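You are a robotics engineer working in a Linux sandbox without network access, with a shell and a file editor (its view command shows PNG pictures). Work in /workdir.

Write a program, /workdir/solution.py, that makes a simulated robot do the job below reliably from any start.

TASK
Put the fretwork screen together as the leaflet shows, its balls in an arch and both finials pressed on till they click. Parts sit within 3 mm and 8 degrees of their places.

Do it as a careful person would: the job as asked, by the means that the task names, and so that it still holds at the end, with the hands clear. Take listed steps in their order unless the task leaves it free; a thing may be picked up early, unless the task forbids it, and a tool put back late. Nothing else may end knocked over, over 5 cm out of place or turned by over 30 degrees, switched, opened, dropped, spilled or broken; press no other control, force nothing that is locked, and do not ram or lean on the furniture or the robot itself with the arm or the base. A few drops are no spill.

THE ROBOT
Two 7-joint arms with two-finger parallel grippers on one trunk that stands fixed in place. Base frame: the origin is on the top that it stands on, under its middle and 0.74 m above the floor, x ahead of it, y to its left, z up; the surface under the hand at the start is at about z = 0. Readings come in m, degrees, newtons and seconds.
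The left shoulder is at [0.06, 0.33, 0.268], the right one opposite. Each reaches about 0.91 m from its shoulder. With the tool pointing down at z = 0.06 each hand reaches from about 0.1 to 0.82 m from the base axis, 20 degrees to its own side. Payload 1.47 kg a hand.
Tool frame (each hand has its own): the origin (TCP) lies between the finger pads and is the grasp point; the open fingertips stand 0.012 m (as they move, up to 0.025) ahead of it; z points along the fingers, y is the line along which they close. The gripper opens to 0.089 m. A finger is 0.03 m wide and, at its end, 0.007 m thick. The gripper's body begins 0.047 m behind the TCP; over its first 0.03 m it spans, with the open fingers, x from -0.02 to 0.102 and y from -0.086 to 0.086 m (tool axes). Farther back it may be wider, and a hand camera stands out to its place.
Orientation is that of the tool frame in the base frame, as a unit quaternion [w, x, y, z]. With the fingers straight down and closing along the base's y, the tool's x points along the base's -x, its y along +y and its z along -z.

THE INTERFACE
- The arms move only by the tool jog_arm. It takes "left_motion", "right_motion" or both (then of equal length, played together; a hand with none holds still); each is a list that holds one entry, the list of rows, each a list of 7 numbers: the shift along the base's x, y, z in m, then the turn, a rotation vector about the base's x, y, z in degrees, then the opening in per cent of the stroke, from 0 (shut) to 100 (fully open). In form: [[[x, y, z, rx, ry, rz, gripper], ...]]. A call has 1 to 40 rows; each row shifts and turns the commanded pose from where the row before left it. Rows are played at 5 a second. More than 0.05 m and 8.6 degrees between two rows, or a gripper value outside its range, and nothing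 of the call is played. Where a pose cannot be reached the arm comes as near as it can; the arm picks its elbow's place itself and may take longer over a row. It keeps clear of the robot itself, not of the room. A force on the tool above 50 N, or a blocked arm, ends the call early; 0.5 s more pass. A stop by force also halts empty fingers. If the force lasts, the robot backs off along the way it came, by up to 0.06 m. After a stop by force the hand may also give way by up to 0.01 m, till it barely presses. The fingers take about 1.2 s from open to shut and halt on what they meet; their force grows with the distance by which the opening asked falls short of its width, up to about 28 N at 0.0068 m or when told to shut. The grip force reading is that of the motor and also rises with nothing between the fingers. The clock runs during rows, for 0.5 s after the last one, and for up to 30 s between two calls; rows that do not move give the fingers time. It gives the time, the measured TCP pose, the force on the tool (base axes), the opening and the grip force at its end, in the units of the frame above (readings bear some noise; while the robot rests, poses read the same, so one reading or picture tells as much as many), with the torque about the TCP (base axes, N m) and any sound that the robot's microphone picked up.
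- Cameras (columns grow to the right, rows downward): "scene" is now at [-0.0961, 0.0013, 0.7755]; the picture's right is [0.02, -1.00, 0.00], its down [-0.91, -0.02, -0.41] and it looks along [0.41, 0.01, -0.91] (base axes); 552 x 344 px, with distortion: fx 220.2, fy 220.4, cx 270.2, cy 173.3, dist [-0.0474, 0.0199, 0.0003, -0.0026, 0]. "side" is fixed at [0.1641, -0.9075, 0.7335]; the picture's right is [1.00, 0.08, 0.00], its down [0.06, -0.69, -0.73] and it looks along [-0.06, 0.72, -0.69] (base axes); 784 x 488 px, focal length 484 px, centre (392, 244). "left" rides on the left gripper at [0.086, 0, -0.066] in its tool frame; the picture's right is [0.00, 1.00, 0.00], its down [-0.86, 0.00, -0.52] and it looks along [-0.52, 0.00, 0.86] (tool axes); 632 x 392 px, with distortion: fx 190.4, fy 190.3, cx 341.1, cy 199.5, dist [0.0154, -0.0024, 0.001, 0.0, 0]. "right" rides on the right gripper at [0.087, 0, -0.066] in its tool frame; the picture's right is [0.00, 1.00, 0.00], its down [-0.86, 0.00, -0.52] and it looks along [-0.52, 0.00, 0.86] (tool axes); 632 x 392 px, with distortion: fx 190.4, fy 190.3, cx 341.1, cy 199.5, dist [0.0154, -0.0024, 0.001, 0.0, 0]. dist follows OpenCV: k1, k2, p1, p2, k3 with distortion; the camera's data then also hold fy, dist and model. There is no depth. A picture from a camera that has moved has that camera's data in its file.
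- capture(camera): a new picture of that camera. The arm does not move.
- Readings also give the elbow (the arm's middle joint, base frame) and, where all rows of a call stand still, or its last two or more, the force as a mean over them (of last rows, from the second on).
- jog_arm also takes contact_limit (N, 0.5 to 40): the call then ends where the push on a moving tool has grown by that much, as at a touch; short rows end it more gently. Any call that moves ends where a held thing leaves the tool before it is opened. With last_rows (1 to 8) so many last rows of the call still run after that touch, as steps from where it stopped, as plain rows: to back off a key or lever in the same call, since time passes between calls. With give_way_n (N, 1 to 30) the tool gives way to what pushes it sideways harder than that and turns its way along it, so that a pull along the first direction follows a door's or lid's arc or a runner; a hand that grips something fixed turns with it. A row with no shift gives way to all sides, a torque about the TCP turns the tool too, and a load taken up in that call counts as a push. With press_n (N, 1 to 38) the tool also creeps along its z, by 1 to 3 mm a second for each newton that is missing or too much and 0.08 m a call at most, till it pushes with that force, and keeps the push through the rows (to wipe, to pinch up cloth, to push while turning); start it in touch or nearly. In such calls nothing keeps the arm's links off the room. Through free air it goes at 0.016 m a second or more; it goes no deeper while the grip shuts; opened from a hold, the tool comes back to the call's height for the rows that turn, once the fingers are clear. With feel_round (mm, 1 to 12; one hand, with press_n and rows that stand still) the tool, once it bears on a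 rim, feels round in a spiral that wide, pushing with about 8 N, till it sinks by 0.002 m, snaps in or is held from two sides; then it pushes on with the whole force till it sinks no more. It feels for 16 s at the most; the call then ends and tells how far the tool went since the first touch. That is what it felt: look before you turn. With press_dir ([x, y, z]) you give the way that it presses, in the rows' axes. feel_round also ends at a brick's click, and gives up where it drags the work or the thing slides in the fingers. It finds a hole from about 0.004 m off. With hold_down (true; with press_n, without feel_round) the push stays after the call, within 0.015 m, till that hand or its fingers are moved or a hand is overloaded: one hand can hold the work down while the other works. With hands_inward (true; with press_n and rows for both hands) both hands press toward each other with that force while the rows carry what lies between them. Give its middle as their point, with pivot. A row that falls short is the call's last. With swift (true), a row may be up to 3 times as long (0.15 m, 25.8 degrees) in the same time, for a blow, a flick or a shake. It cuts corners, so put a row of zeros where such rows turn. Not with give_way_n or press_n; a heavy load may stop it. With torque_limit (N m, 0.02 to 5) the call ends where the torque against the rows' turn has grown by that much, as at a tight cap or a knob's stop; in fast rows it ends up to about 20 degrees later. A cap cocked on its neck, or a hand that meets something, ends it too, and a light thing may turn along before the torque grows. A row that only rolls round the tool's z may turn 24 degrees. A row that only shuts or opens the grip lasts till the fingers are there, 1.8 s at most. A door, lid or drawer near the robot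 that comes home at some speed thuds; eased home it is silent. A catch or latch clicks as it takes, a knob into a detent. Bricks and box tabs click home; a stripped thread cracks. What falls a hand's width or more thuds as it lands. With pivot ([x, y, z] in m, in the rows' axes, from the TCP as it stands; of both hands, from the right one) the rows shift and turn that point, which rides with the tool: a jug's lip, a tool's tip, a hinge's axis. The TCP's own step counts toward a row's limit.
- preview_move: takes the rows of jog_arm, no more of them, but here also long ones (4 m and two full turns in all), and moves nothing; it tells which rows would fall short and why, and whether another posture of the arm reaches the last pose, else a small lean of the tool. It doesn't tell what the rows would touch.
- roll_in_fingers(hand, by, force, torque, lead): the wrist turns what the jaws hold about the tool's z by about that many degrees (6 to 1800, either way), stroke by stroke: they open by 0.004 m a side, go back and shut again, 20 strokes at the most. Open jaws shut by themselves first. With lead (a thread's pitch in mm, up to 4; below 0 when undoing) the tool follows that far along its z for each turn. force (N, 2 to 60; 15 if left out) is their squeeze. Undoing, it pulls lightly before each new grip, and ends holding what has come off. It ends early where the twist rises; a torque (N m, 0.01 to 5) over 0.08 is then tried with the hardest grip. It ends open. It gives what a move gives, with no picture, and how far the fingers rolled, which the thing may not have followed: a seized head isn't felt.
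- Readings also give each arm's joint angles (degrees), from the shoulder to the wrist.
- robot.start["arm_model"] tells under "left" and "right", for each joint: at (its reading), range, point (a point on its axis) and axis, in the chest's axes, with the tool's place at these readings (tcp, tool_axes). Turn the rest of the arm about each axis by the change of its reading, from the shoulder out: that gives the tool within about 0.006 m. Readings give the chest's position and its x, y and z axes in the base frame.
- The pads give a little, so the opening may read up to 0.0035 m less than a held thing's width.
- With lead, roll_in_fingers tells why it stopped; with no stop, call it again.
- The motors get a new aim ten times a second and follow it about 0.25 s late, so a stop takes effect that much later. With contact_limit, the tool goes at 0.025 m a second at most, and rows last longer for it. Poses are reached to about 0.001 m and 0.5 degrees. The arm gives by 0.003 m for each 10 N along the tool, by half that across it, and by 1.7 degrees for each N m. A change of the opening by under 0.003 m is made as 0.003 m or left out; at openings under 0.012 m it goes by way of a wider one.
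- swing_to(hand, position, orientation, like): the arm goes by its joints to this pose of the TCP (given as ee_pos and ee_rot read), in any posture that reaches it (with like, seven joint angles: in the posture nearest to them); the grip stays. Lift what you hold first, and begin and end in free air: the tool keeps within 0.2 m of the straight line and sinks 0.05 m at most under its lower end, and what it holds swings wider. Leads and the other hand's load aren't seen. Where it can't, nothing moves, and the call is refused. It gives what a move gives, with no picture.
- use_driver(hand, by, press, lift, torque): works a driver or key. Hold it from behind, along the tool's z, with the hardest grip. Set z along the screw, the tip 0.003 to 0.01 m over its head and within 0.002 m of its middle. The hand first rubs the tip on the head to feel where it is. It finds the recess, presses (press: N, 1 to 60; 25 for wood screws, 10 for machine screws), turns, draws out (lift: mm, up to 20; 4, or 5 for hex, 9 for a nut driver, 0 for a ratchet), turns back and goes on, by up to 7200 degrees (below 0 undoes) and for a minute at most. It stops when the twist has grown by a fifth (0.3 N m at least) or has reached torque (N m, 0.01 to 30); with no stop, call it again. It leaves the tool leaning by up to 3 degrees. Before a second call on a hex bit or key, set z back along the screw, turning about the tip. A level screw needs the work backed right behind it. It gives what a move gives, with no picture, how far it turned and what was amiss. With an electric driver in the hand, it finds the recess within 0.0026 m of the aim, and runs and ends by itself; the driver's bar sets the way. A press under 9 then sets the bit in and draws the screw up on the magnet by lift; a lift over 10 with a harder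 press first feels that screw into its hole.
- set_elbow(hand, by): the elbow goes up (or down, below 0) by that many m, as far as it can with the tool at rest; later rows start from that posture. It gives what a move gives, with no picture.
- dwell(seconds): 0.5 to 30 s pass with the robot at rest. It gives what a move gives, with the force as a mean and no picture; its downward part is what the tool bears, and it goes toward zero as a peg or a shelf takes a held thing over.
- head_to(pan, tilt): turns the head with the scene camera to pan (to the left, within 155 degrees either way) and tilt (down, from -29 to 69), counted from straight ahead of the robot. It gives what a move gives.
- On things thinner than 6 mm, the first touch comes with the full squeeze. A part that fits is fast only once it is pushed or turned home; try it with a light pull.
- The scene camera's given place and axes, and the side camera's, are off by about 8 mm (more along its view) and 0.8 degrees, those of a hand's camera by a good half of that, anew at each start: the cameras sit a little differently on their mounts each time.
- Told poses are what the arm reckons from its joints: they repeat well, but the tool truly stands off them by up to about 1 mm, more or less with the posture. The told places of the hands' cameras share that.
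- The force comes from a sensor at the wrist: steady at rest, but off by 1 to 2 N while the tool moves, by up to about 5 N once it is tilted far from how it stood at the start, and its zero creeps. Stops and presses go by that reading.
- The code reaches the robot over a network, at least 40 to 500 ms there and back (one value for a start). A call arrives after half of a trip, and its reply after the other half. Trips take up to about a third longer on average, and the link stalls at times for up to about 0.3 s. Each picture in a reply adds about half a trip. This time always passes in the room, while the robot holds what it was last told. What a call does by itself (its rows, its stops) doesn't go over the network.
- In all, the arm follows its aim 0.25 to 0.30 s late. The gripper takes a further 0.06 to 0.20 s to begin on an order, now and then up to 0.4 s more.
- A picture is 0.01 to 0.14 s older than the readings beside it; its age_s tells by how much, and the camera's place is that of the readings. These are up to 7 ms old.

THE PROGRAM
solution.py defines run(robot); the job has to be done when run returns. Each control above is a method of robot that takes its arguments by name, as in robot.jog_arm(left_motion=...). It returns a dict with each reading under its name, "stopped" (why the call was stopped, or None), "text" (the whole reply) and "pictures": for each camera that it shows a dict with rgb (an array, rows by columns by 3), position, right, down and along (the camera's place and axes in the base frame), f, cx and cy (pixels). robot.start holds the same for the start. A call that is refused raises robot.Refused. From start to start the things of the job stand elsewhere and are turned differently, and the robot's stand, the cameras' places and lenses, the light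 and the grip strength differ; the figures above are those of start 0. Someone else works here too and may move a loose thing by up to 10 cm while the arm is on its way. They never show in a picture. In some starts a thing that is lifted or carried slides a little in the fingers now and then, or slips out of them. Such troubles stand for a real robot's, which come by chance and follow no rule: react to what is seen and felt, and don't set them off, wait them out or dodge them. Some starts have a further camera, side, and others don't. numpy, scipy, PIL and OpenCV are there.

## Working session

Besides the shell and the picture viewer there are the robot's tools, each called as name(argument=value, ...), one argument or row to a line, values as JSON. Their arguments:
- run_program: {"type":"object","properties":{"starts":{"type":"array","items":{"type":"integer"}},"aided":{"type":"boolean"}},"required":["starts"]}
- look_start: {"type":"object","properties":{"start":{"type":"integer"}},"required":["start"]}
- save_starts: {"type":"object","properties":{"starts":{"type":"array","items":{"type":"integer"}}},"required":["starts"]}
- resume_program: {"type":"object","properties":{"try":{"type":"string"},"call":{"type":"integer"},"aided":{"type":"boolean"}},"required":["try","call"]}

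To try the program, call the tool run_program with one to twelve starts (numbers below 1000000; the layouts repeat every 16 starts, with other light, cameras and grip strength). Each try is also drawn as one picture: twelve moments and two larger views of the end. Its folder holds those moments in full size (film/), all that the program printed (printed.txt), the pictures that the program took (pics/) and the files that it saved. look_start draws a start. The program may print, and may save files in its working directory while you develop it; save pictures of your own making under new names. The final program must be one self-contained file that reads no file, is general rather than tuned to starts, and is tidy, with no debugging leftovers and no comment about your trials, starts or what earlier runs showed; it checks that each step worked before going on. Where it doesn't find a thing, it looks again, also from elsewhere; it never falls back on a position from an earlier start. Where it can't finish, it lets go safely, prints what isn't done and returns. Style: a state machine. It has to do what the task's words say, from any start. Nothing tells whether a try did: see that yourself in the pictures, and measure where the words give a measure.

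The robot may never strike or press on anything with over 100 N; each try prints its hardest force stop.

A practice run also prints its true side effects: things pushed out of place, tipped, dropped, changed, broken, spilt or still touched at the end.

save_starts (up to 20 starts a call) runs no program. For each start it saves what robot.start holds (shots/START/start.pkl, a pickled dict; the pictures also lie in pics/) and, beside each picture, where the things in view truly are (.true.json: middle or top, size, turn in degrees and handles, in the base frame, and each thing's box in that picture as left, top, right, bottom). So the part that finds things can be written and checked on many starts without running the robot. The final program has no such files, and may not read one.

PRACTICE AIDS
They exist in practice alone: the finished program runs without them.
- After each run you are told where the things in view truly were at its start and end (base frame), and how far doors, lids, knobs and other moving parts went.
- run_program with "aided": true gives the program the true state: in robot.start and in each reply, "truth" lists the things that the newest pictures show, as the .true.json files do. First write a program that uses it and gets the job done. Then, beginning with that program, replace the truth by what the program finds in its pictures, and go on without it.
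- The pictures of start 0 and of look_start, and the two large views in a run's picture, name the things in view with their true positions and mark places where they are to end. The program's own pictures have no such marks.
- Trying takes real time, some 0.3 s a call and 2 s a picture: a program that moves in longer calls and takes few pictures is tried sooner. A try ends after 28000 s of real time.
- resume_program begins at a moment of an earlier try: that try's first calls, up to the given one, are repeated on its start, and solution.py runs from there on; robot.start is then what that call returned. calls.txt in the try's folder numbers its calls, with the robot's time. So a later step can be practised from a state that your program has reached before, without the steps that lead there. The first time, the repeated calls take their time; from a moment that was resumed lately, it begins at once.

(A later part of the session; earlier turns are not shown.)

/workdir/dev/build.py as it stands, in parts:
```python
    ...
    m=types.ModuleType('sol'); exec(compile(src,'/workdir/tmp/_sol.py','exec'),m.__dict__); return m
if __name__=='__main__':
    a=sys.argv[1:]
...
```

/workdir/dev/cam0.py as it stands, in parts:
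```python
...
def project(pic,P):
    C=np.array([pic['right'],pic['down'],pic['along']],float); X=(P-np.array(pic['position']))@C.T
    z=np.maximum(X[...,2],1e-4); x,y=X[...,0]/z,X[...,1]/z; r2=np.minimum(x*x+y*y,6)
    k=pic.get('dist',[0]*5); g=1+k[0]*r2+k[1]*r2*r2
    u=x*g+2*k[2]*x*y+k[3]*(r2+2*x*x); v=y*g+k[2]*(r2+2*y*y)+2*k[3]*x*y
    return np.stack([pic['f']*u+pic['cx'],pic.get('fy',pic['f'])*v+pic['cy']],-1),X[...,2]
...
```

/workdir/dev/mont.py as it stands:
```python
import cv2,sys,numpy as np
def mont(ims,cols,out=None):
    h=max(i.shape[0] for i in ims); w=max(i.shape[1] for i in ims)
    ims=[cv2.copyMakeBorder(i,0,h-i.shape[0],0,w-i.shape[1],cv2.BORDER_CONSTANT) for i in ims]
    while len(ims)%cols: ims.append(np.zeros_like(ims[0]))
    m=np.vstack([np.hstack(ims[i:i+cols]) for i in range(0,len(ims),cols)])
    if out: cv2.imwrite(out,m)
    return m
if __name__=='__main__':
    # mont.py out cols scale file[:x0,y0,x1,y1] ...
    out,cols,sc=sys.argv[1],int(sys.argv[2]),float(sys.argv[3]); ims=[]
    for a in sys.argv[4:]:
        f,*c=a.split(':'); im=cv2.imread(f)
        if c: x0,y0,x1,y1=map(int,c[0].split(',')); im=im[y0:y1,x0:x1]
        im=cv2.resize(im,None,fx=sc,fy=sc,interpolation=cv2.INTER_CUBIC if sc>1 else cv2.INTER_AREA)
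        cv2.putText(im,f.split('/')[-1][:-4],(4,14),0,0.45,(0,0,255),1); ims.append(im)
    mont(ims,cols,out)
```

View /workdir/tmp/a.png

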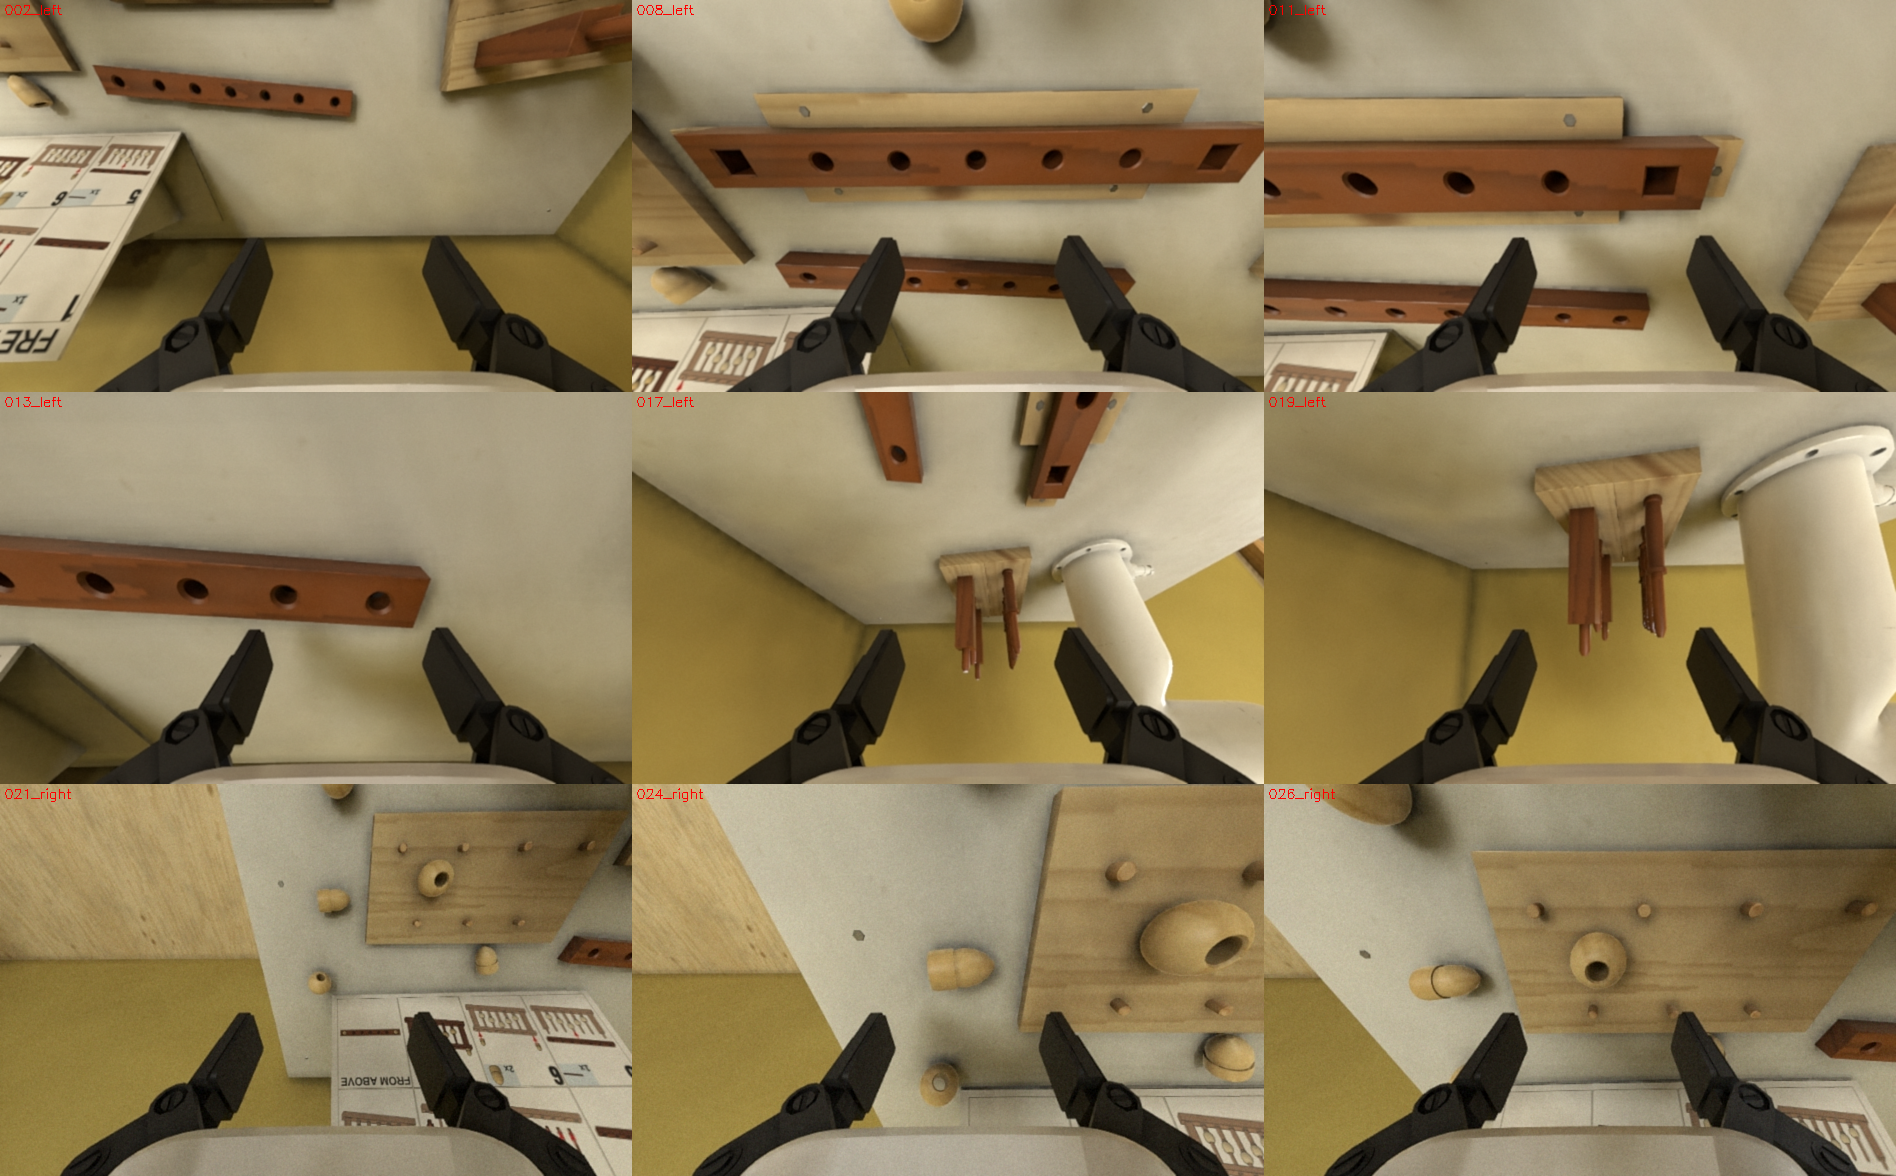

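View /workdir/tmp/b.png

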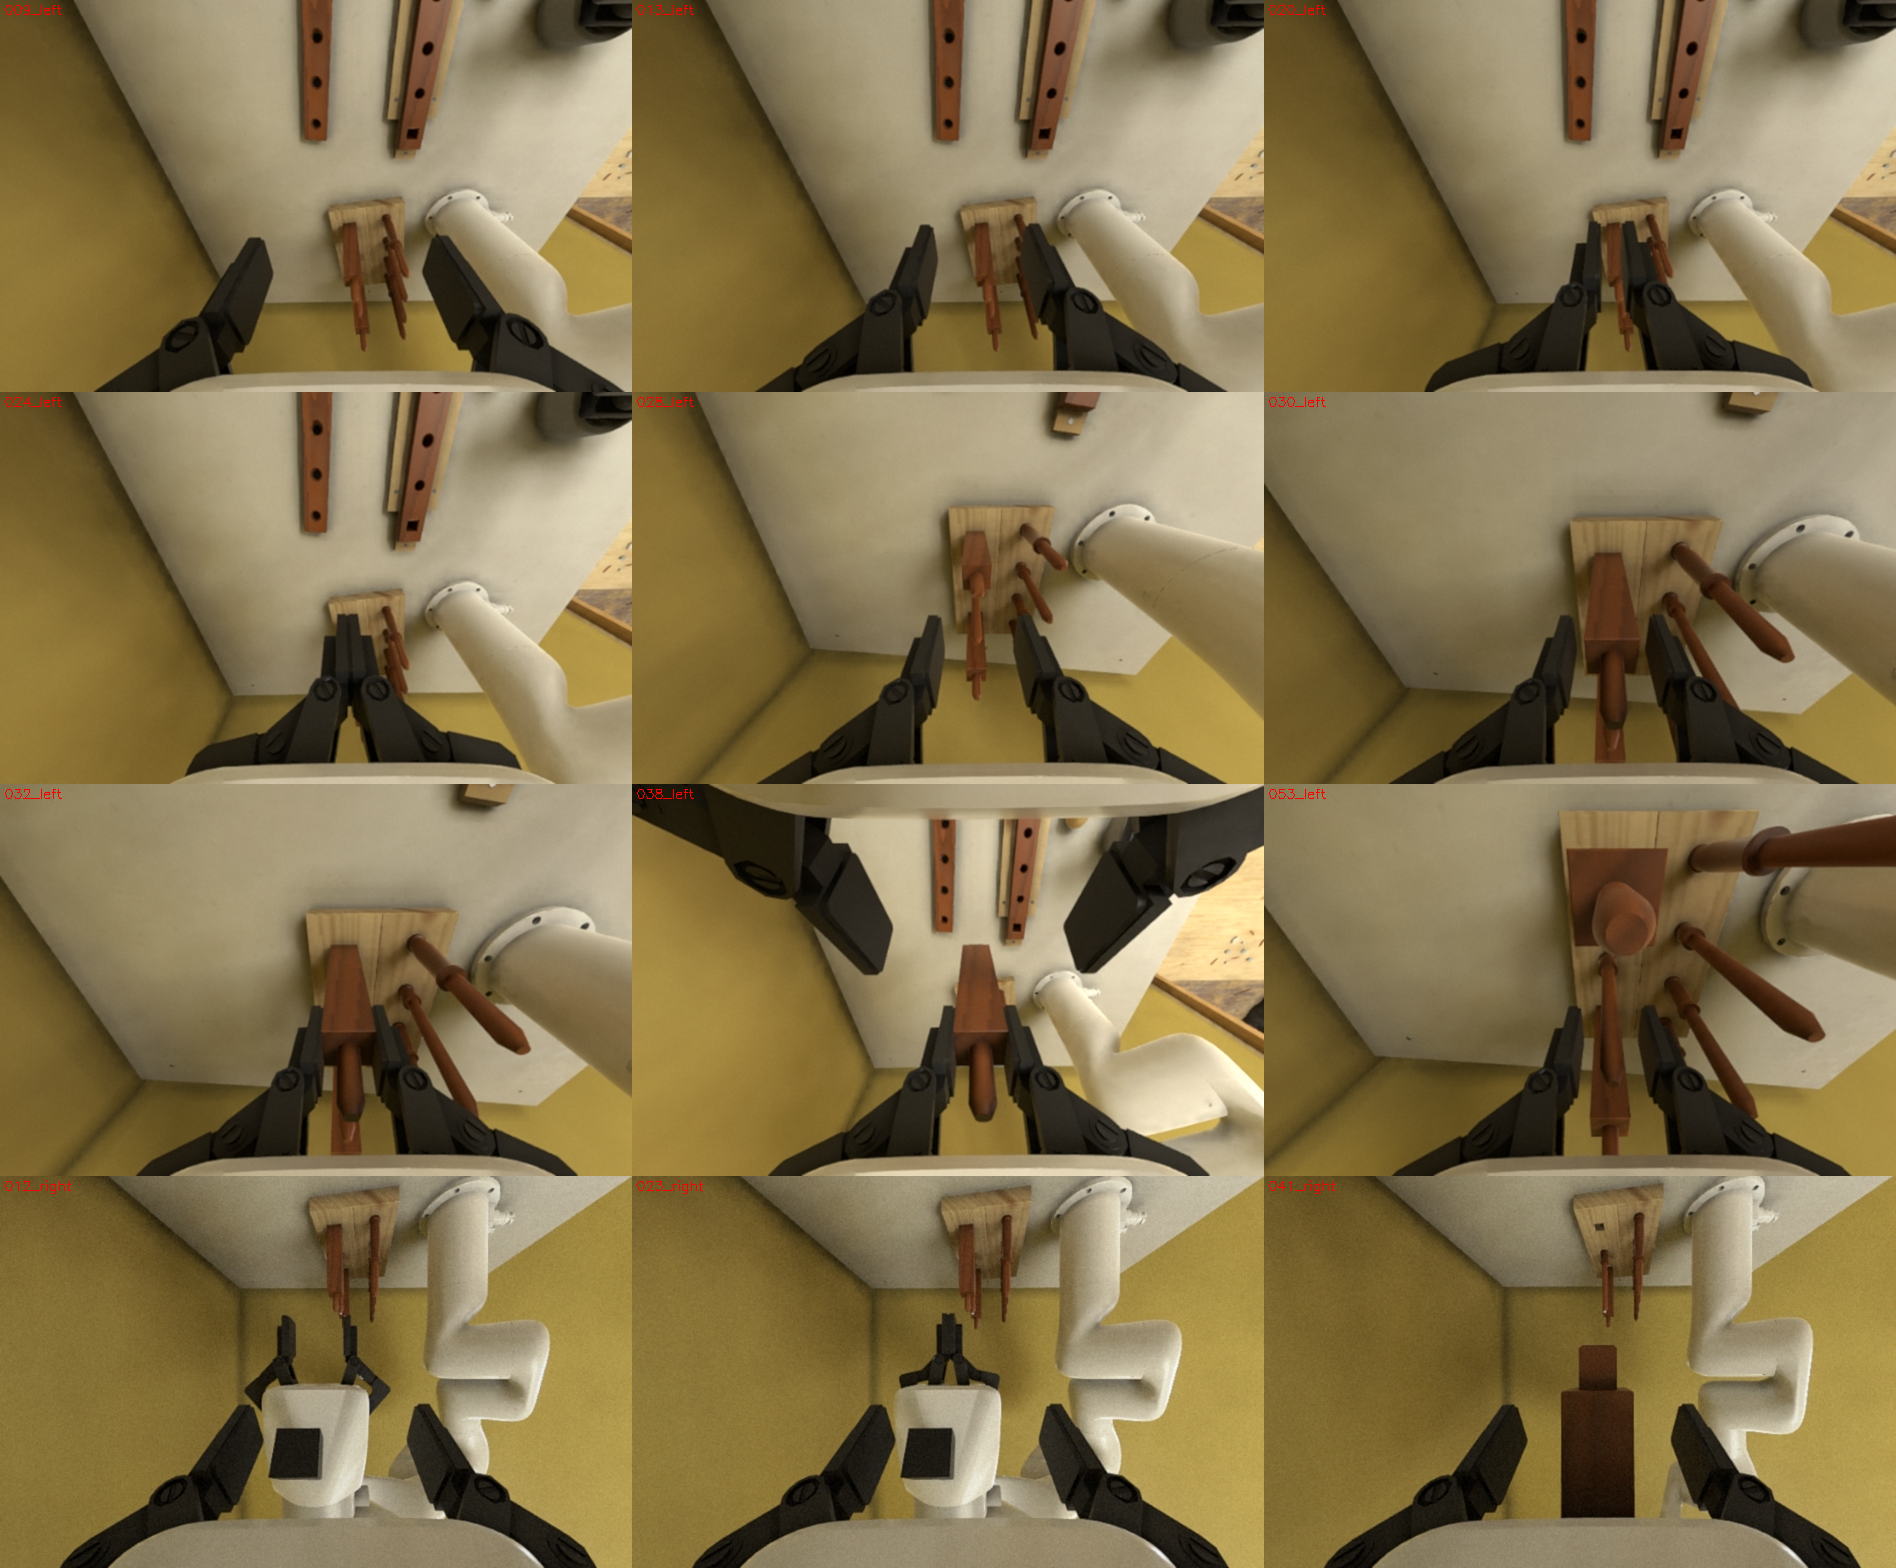

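```bash
cd /workdir; ls runs/003_start0/pics/*.png | tail -8; cat dev/e2.py; python3 dev/mont.py tmp/a.png 3 1.0 $(ls runs/003_start0/pics/*.png | tail -6)
```

```text
runs/003_start0/pics/038_left.png
runs/003_start0/pics/041_right.png
runs/003_start0/pics/050_scene.png
runs/003_start0/pics/053_left.png
runs/003_start0/pics/056_left.png
runs/003_start0/pics/061_right.png
runs/003_start0/pics/062_left.png
runs/003_start0/pics/064_right.png
def run(robot):
    x=X(robot)
    x.move('right',[0.33,-0.20,0.30],ori())
    # right camera looks along +y at the left gripper
    x.move('left',[0.30,0.17,0.27],ori(0))
    p,R=campose([0.28,-0.03,0.30],[0,1,0],[0,0,-1]); print(p)
    x.move('right',p,R); x.cap('right')
    x.move('left',None,ori(60)); x.move('left',None,ori(90)); x.cap('right'); x.cap('left')
    for g in (60,40,14,0):
        x.move('left',g=g,extra=6); x.cap('right'); x.cap('left')
    x.move('left',g=50,extra=3)
    x.move('left',[0.285,0.342,0.25],ori(98)); x.cap('left')
    x.move('left',[0.285,0.342,0.155]); x.cap('left')
    x.move('left',g=0); x.cap('left')
    x.move('left',[0.285,0.342,0.20],step=0.01)
    x.move('left',[0.285,0.342,0.36])
    x.move('left',[0.28,0.13,0.36],ori(90)); x.cap('right'); x.cap('left')
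    x.move('left',[0.28,0.05,0.445],ori(90)); x.cap('right')
    x.move('left',[0.28,0.13,0.36],ori(90))
    x.move('left',[0.285,0.342,0.36],ori(98))
    x.move('left',[0.285,0.342,0.185])
    x.move('left',[0.285,0.342,0.150],step=0.004,contact_limit=5)
    x.move('left',g=50); x.by('left',[0,0,0.08])
    print(x.truth('post'))
    x.move('left',[0.276,0.416,0.24],g=40);x.move('left',[0.276,0.416,0.15]); x.cap('left')
    x.move('left',g=0); x.cap('left')
    x.move('left',[0.276,0.416,0.20],step=0.01)
    x.move('left',[0.276,0.416,0.36])
    x.move('left',[0.28,0.13,0.36],ori(90)); x.cap('right'); x.cap('left')
    x.move('left',[0.28,0.05,0.43],ori(90)); x.cap('right')
    x.move('left',[0.28,0.13,0.36],ori(90))
    x.save()
```

View /workdir/tmp/a.png

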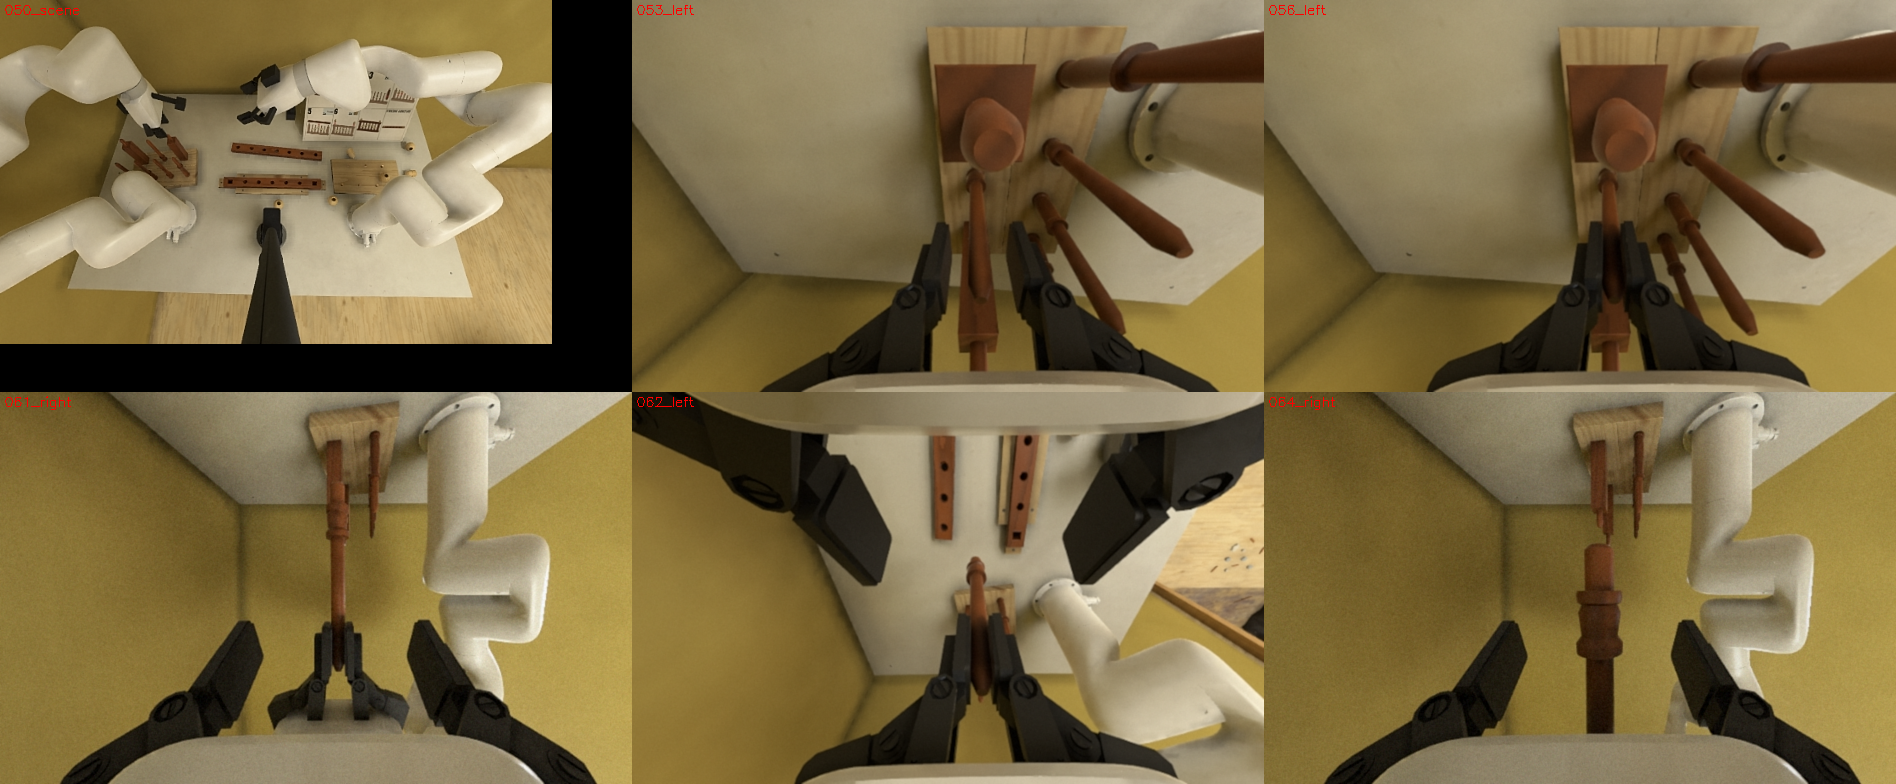

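```bash
cd /workdir; cat > tmp/rect.py <<'E'
import sys,json,cv2,numpy as np
sys.path.insert(0,'/workdir/dev'); from cam0 import *
def load(p):
    d=json.load(open(p+'.json')); d['rgb']=cv2.imread(p+'.png')[...,::-1]; return d
def plane(pic,o,u,v,ur,vr,res=0.0001,grid=0.005):
    us=np.arange(ur[0],ur[1],res); vs=np.arange(vr[1],vr[0],-res)
    G=np.array(o)+us[None,:,None]*np.array(u)+vs[:,None,None]*np.array(v)
    uv,d=project(pic,G)
    im=cv2.remap(np.ascontiguousarray(pic['rgb'][...,::-1]),uv[...,0].astype(np.float32),uv[...,1].astype(np.float32),cv2.INTER_CUBIC)
    im=(255*(im/255.)**0.7).astype(np.uint8); ov=im.copy()
    for k in range(-100,100):
        t=k*grid; r=int(round((vr[1]-t)/res)); c=int(round((t-ur[0])/res))
        cv2.line(ov,(0,r),(9999,r),(255,0,0),1); cv2.line(ov,(c,0),(c,9999),(255,0,0),1)
        cv2.putText(im,'%g'%round(t*1000,1),(0,r),0,.4,(255,255,255)); cv2.putText(im,'%g'%round(t*1000,1),(c,10),0,.4,(255,255,255))
    return cv2.addWeighted(im,.8,ov,.2,0)
if __name__=='__main__':
    a=plane(load('runs/003_start0/pics/064_right'),[.28,.05,.43-.143],[1,0,0],[0,0,1],(-.02,.02),(-.01,.08))
    b=plane(load('runs/003_start0/pics/061_right'),[.28,.13,.36-.143],[1,0,0],[0,0,1],(-.02,.02),(-.01,.17),0.0002)
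    from mont import mont
    mont([a,b],2,'tmp/a.png')
E
python3 tmp/rect.py
```

```text
(no output)
```

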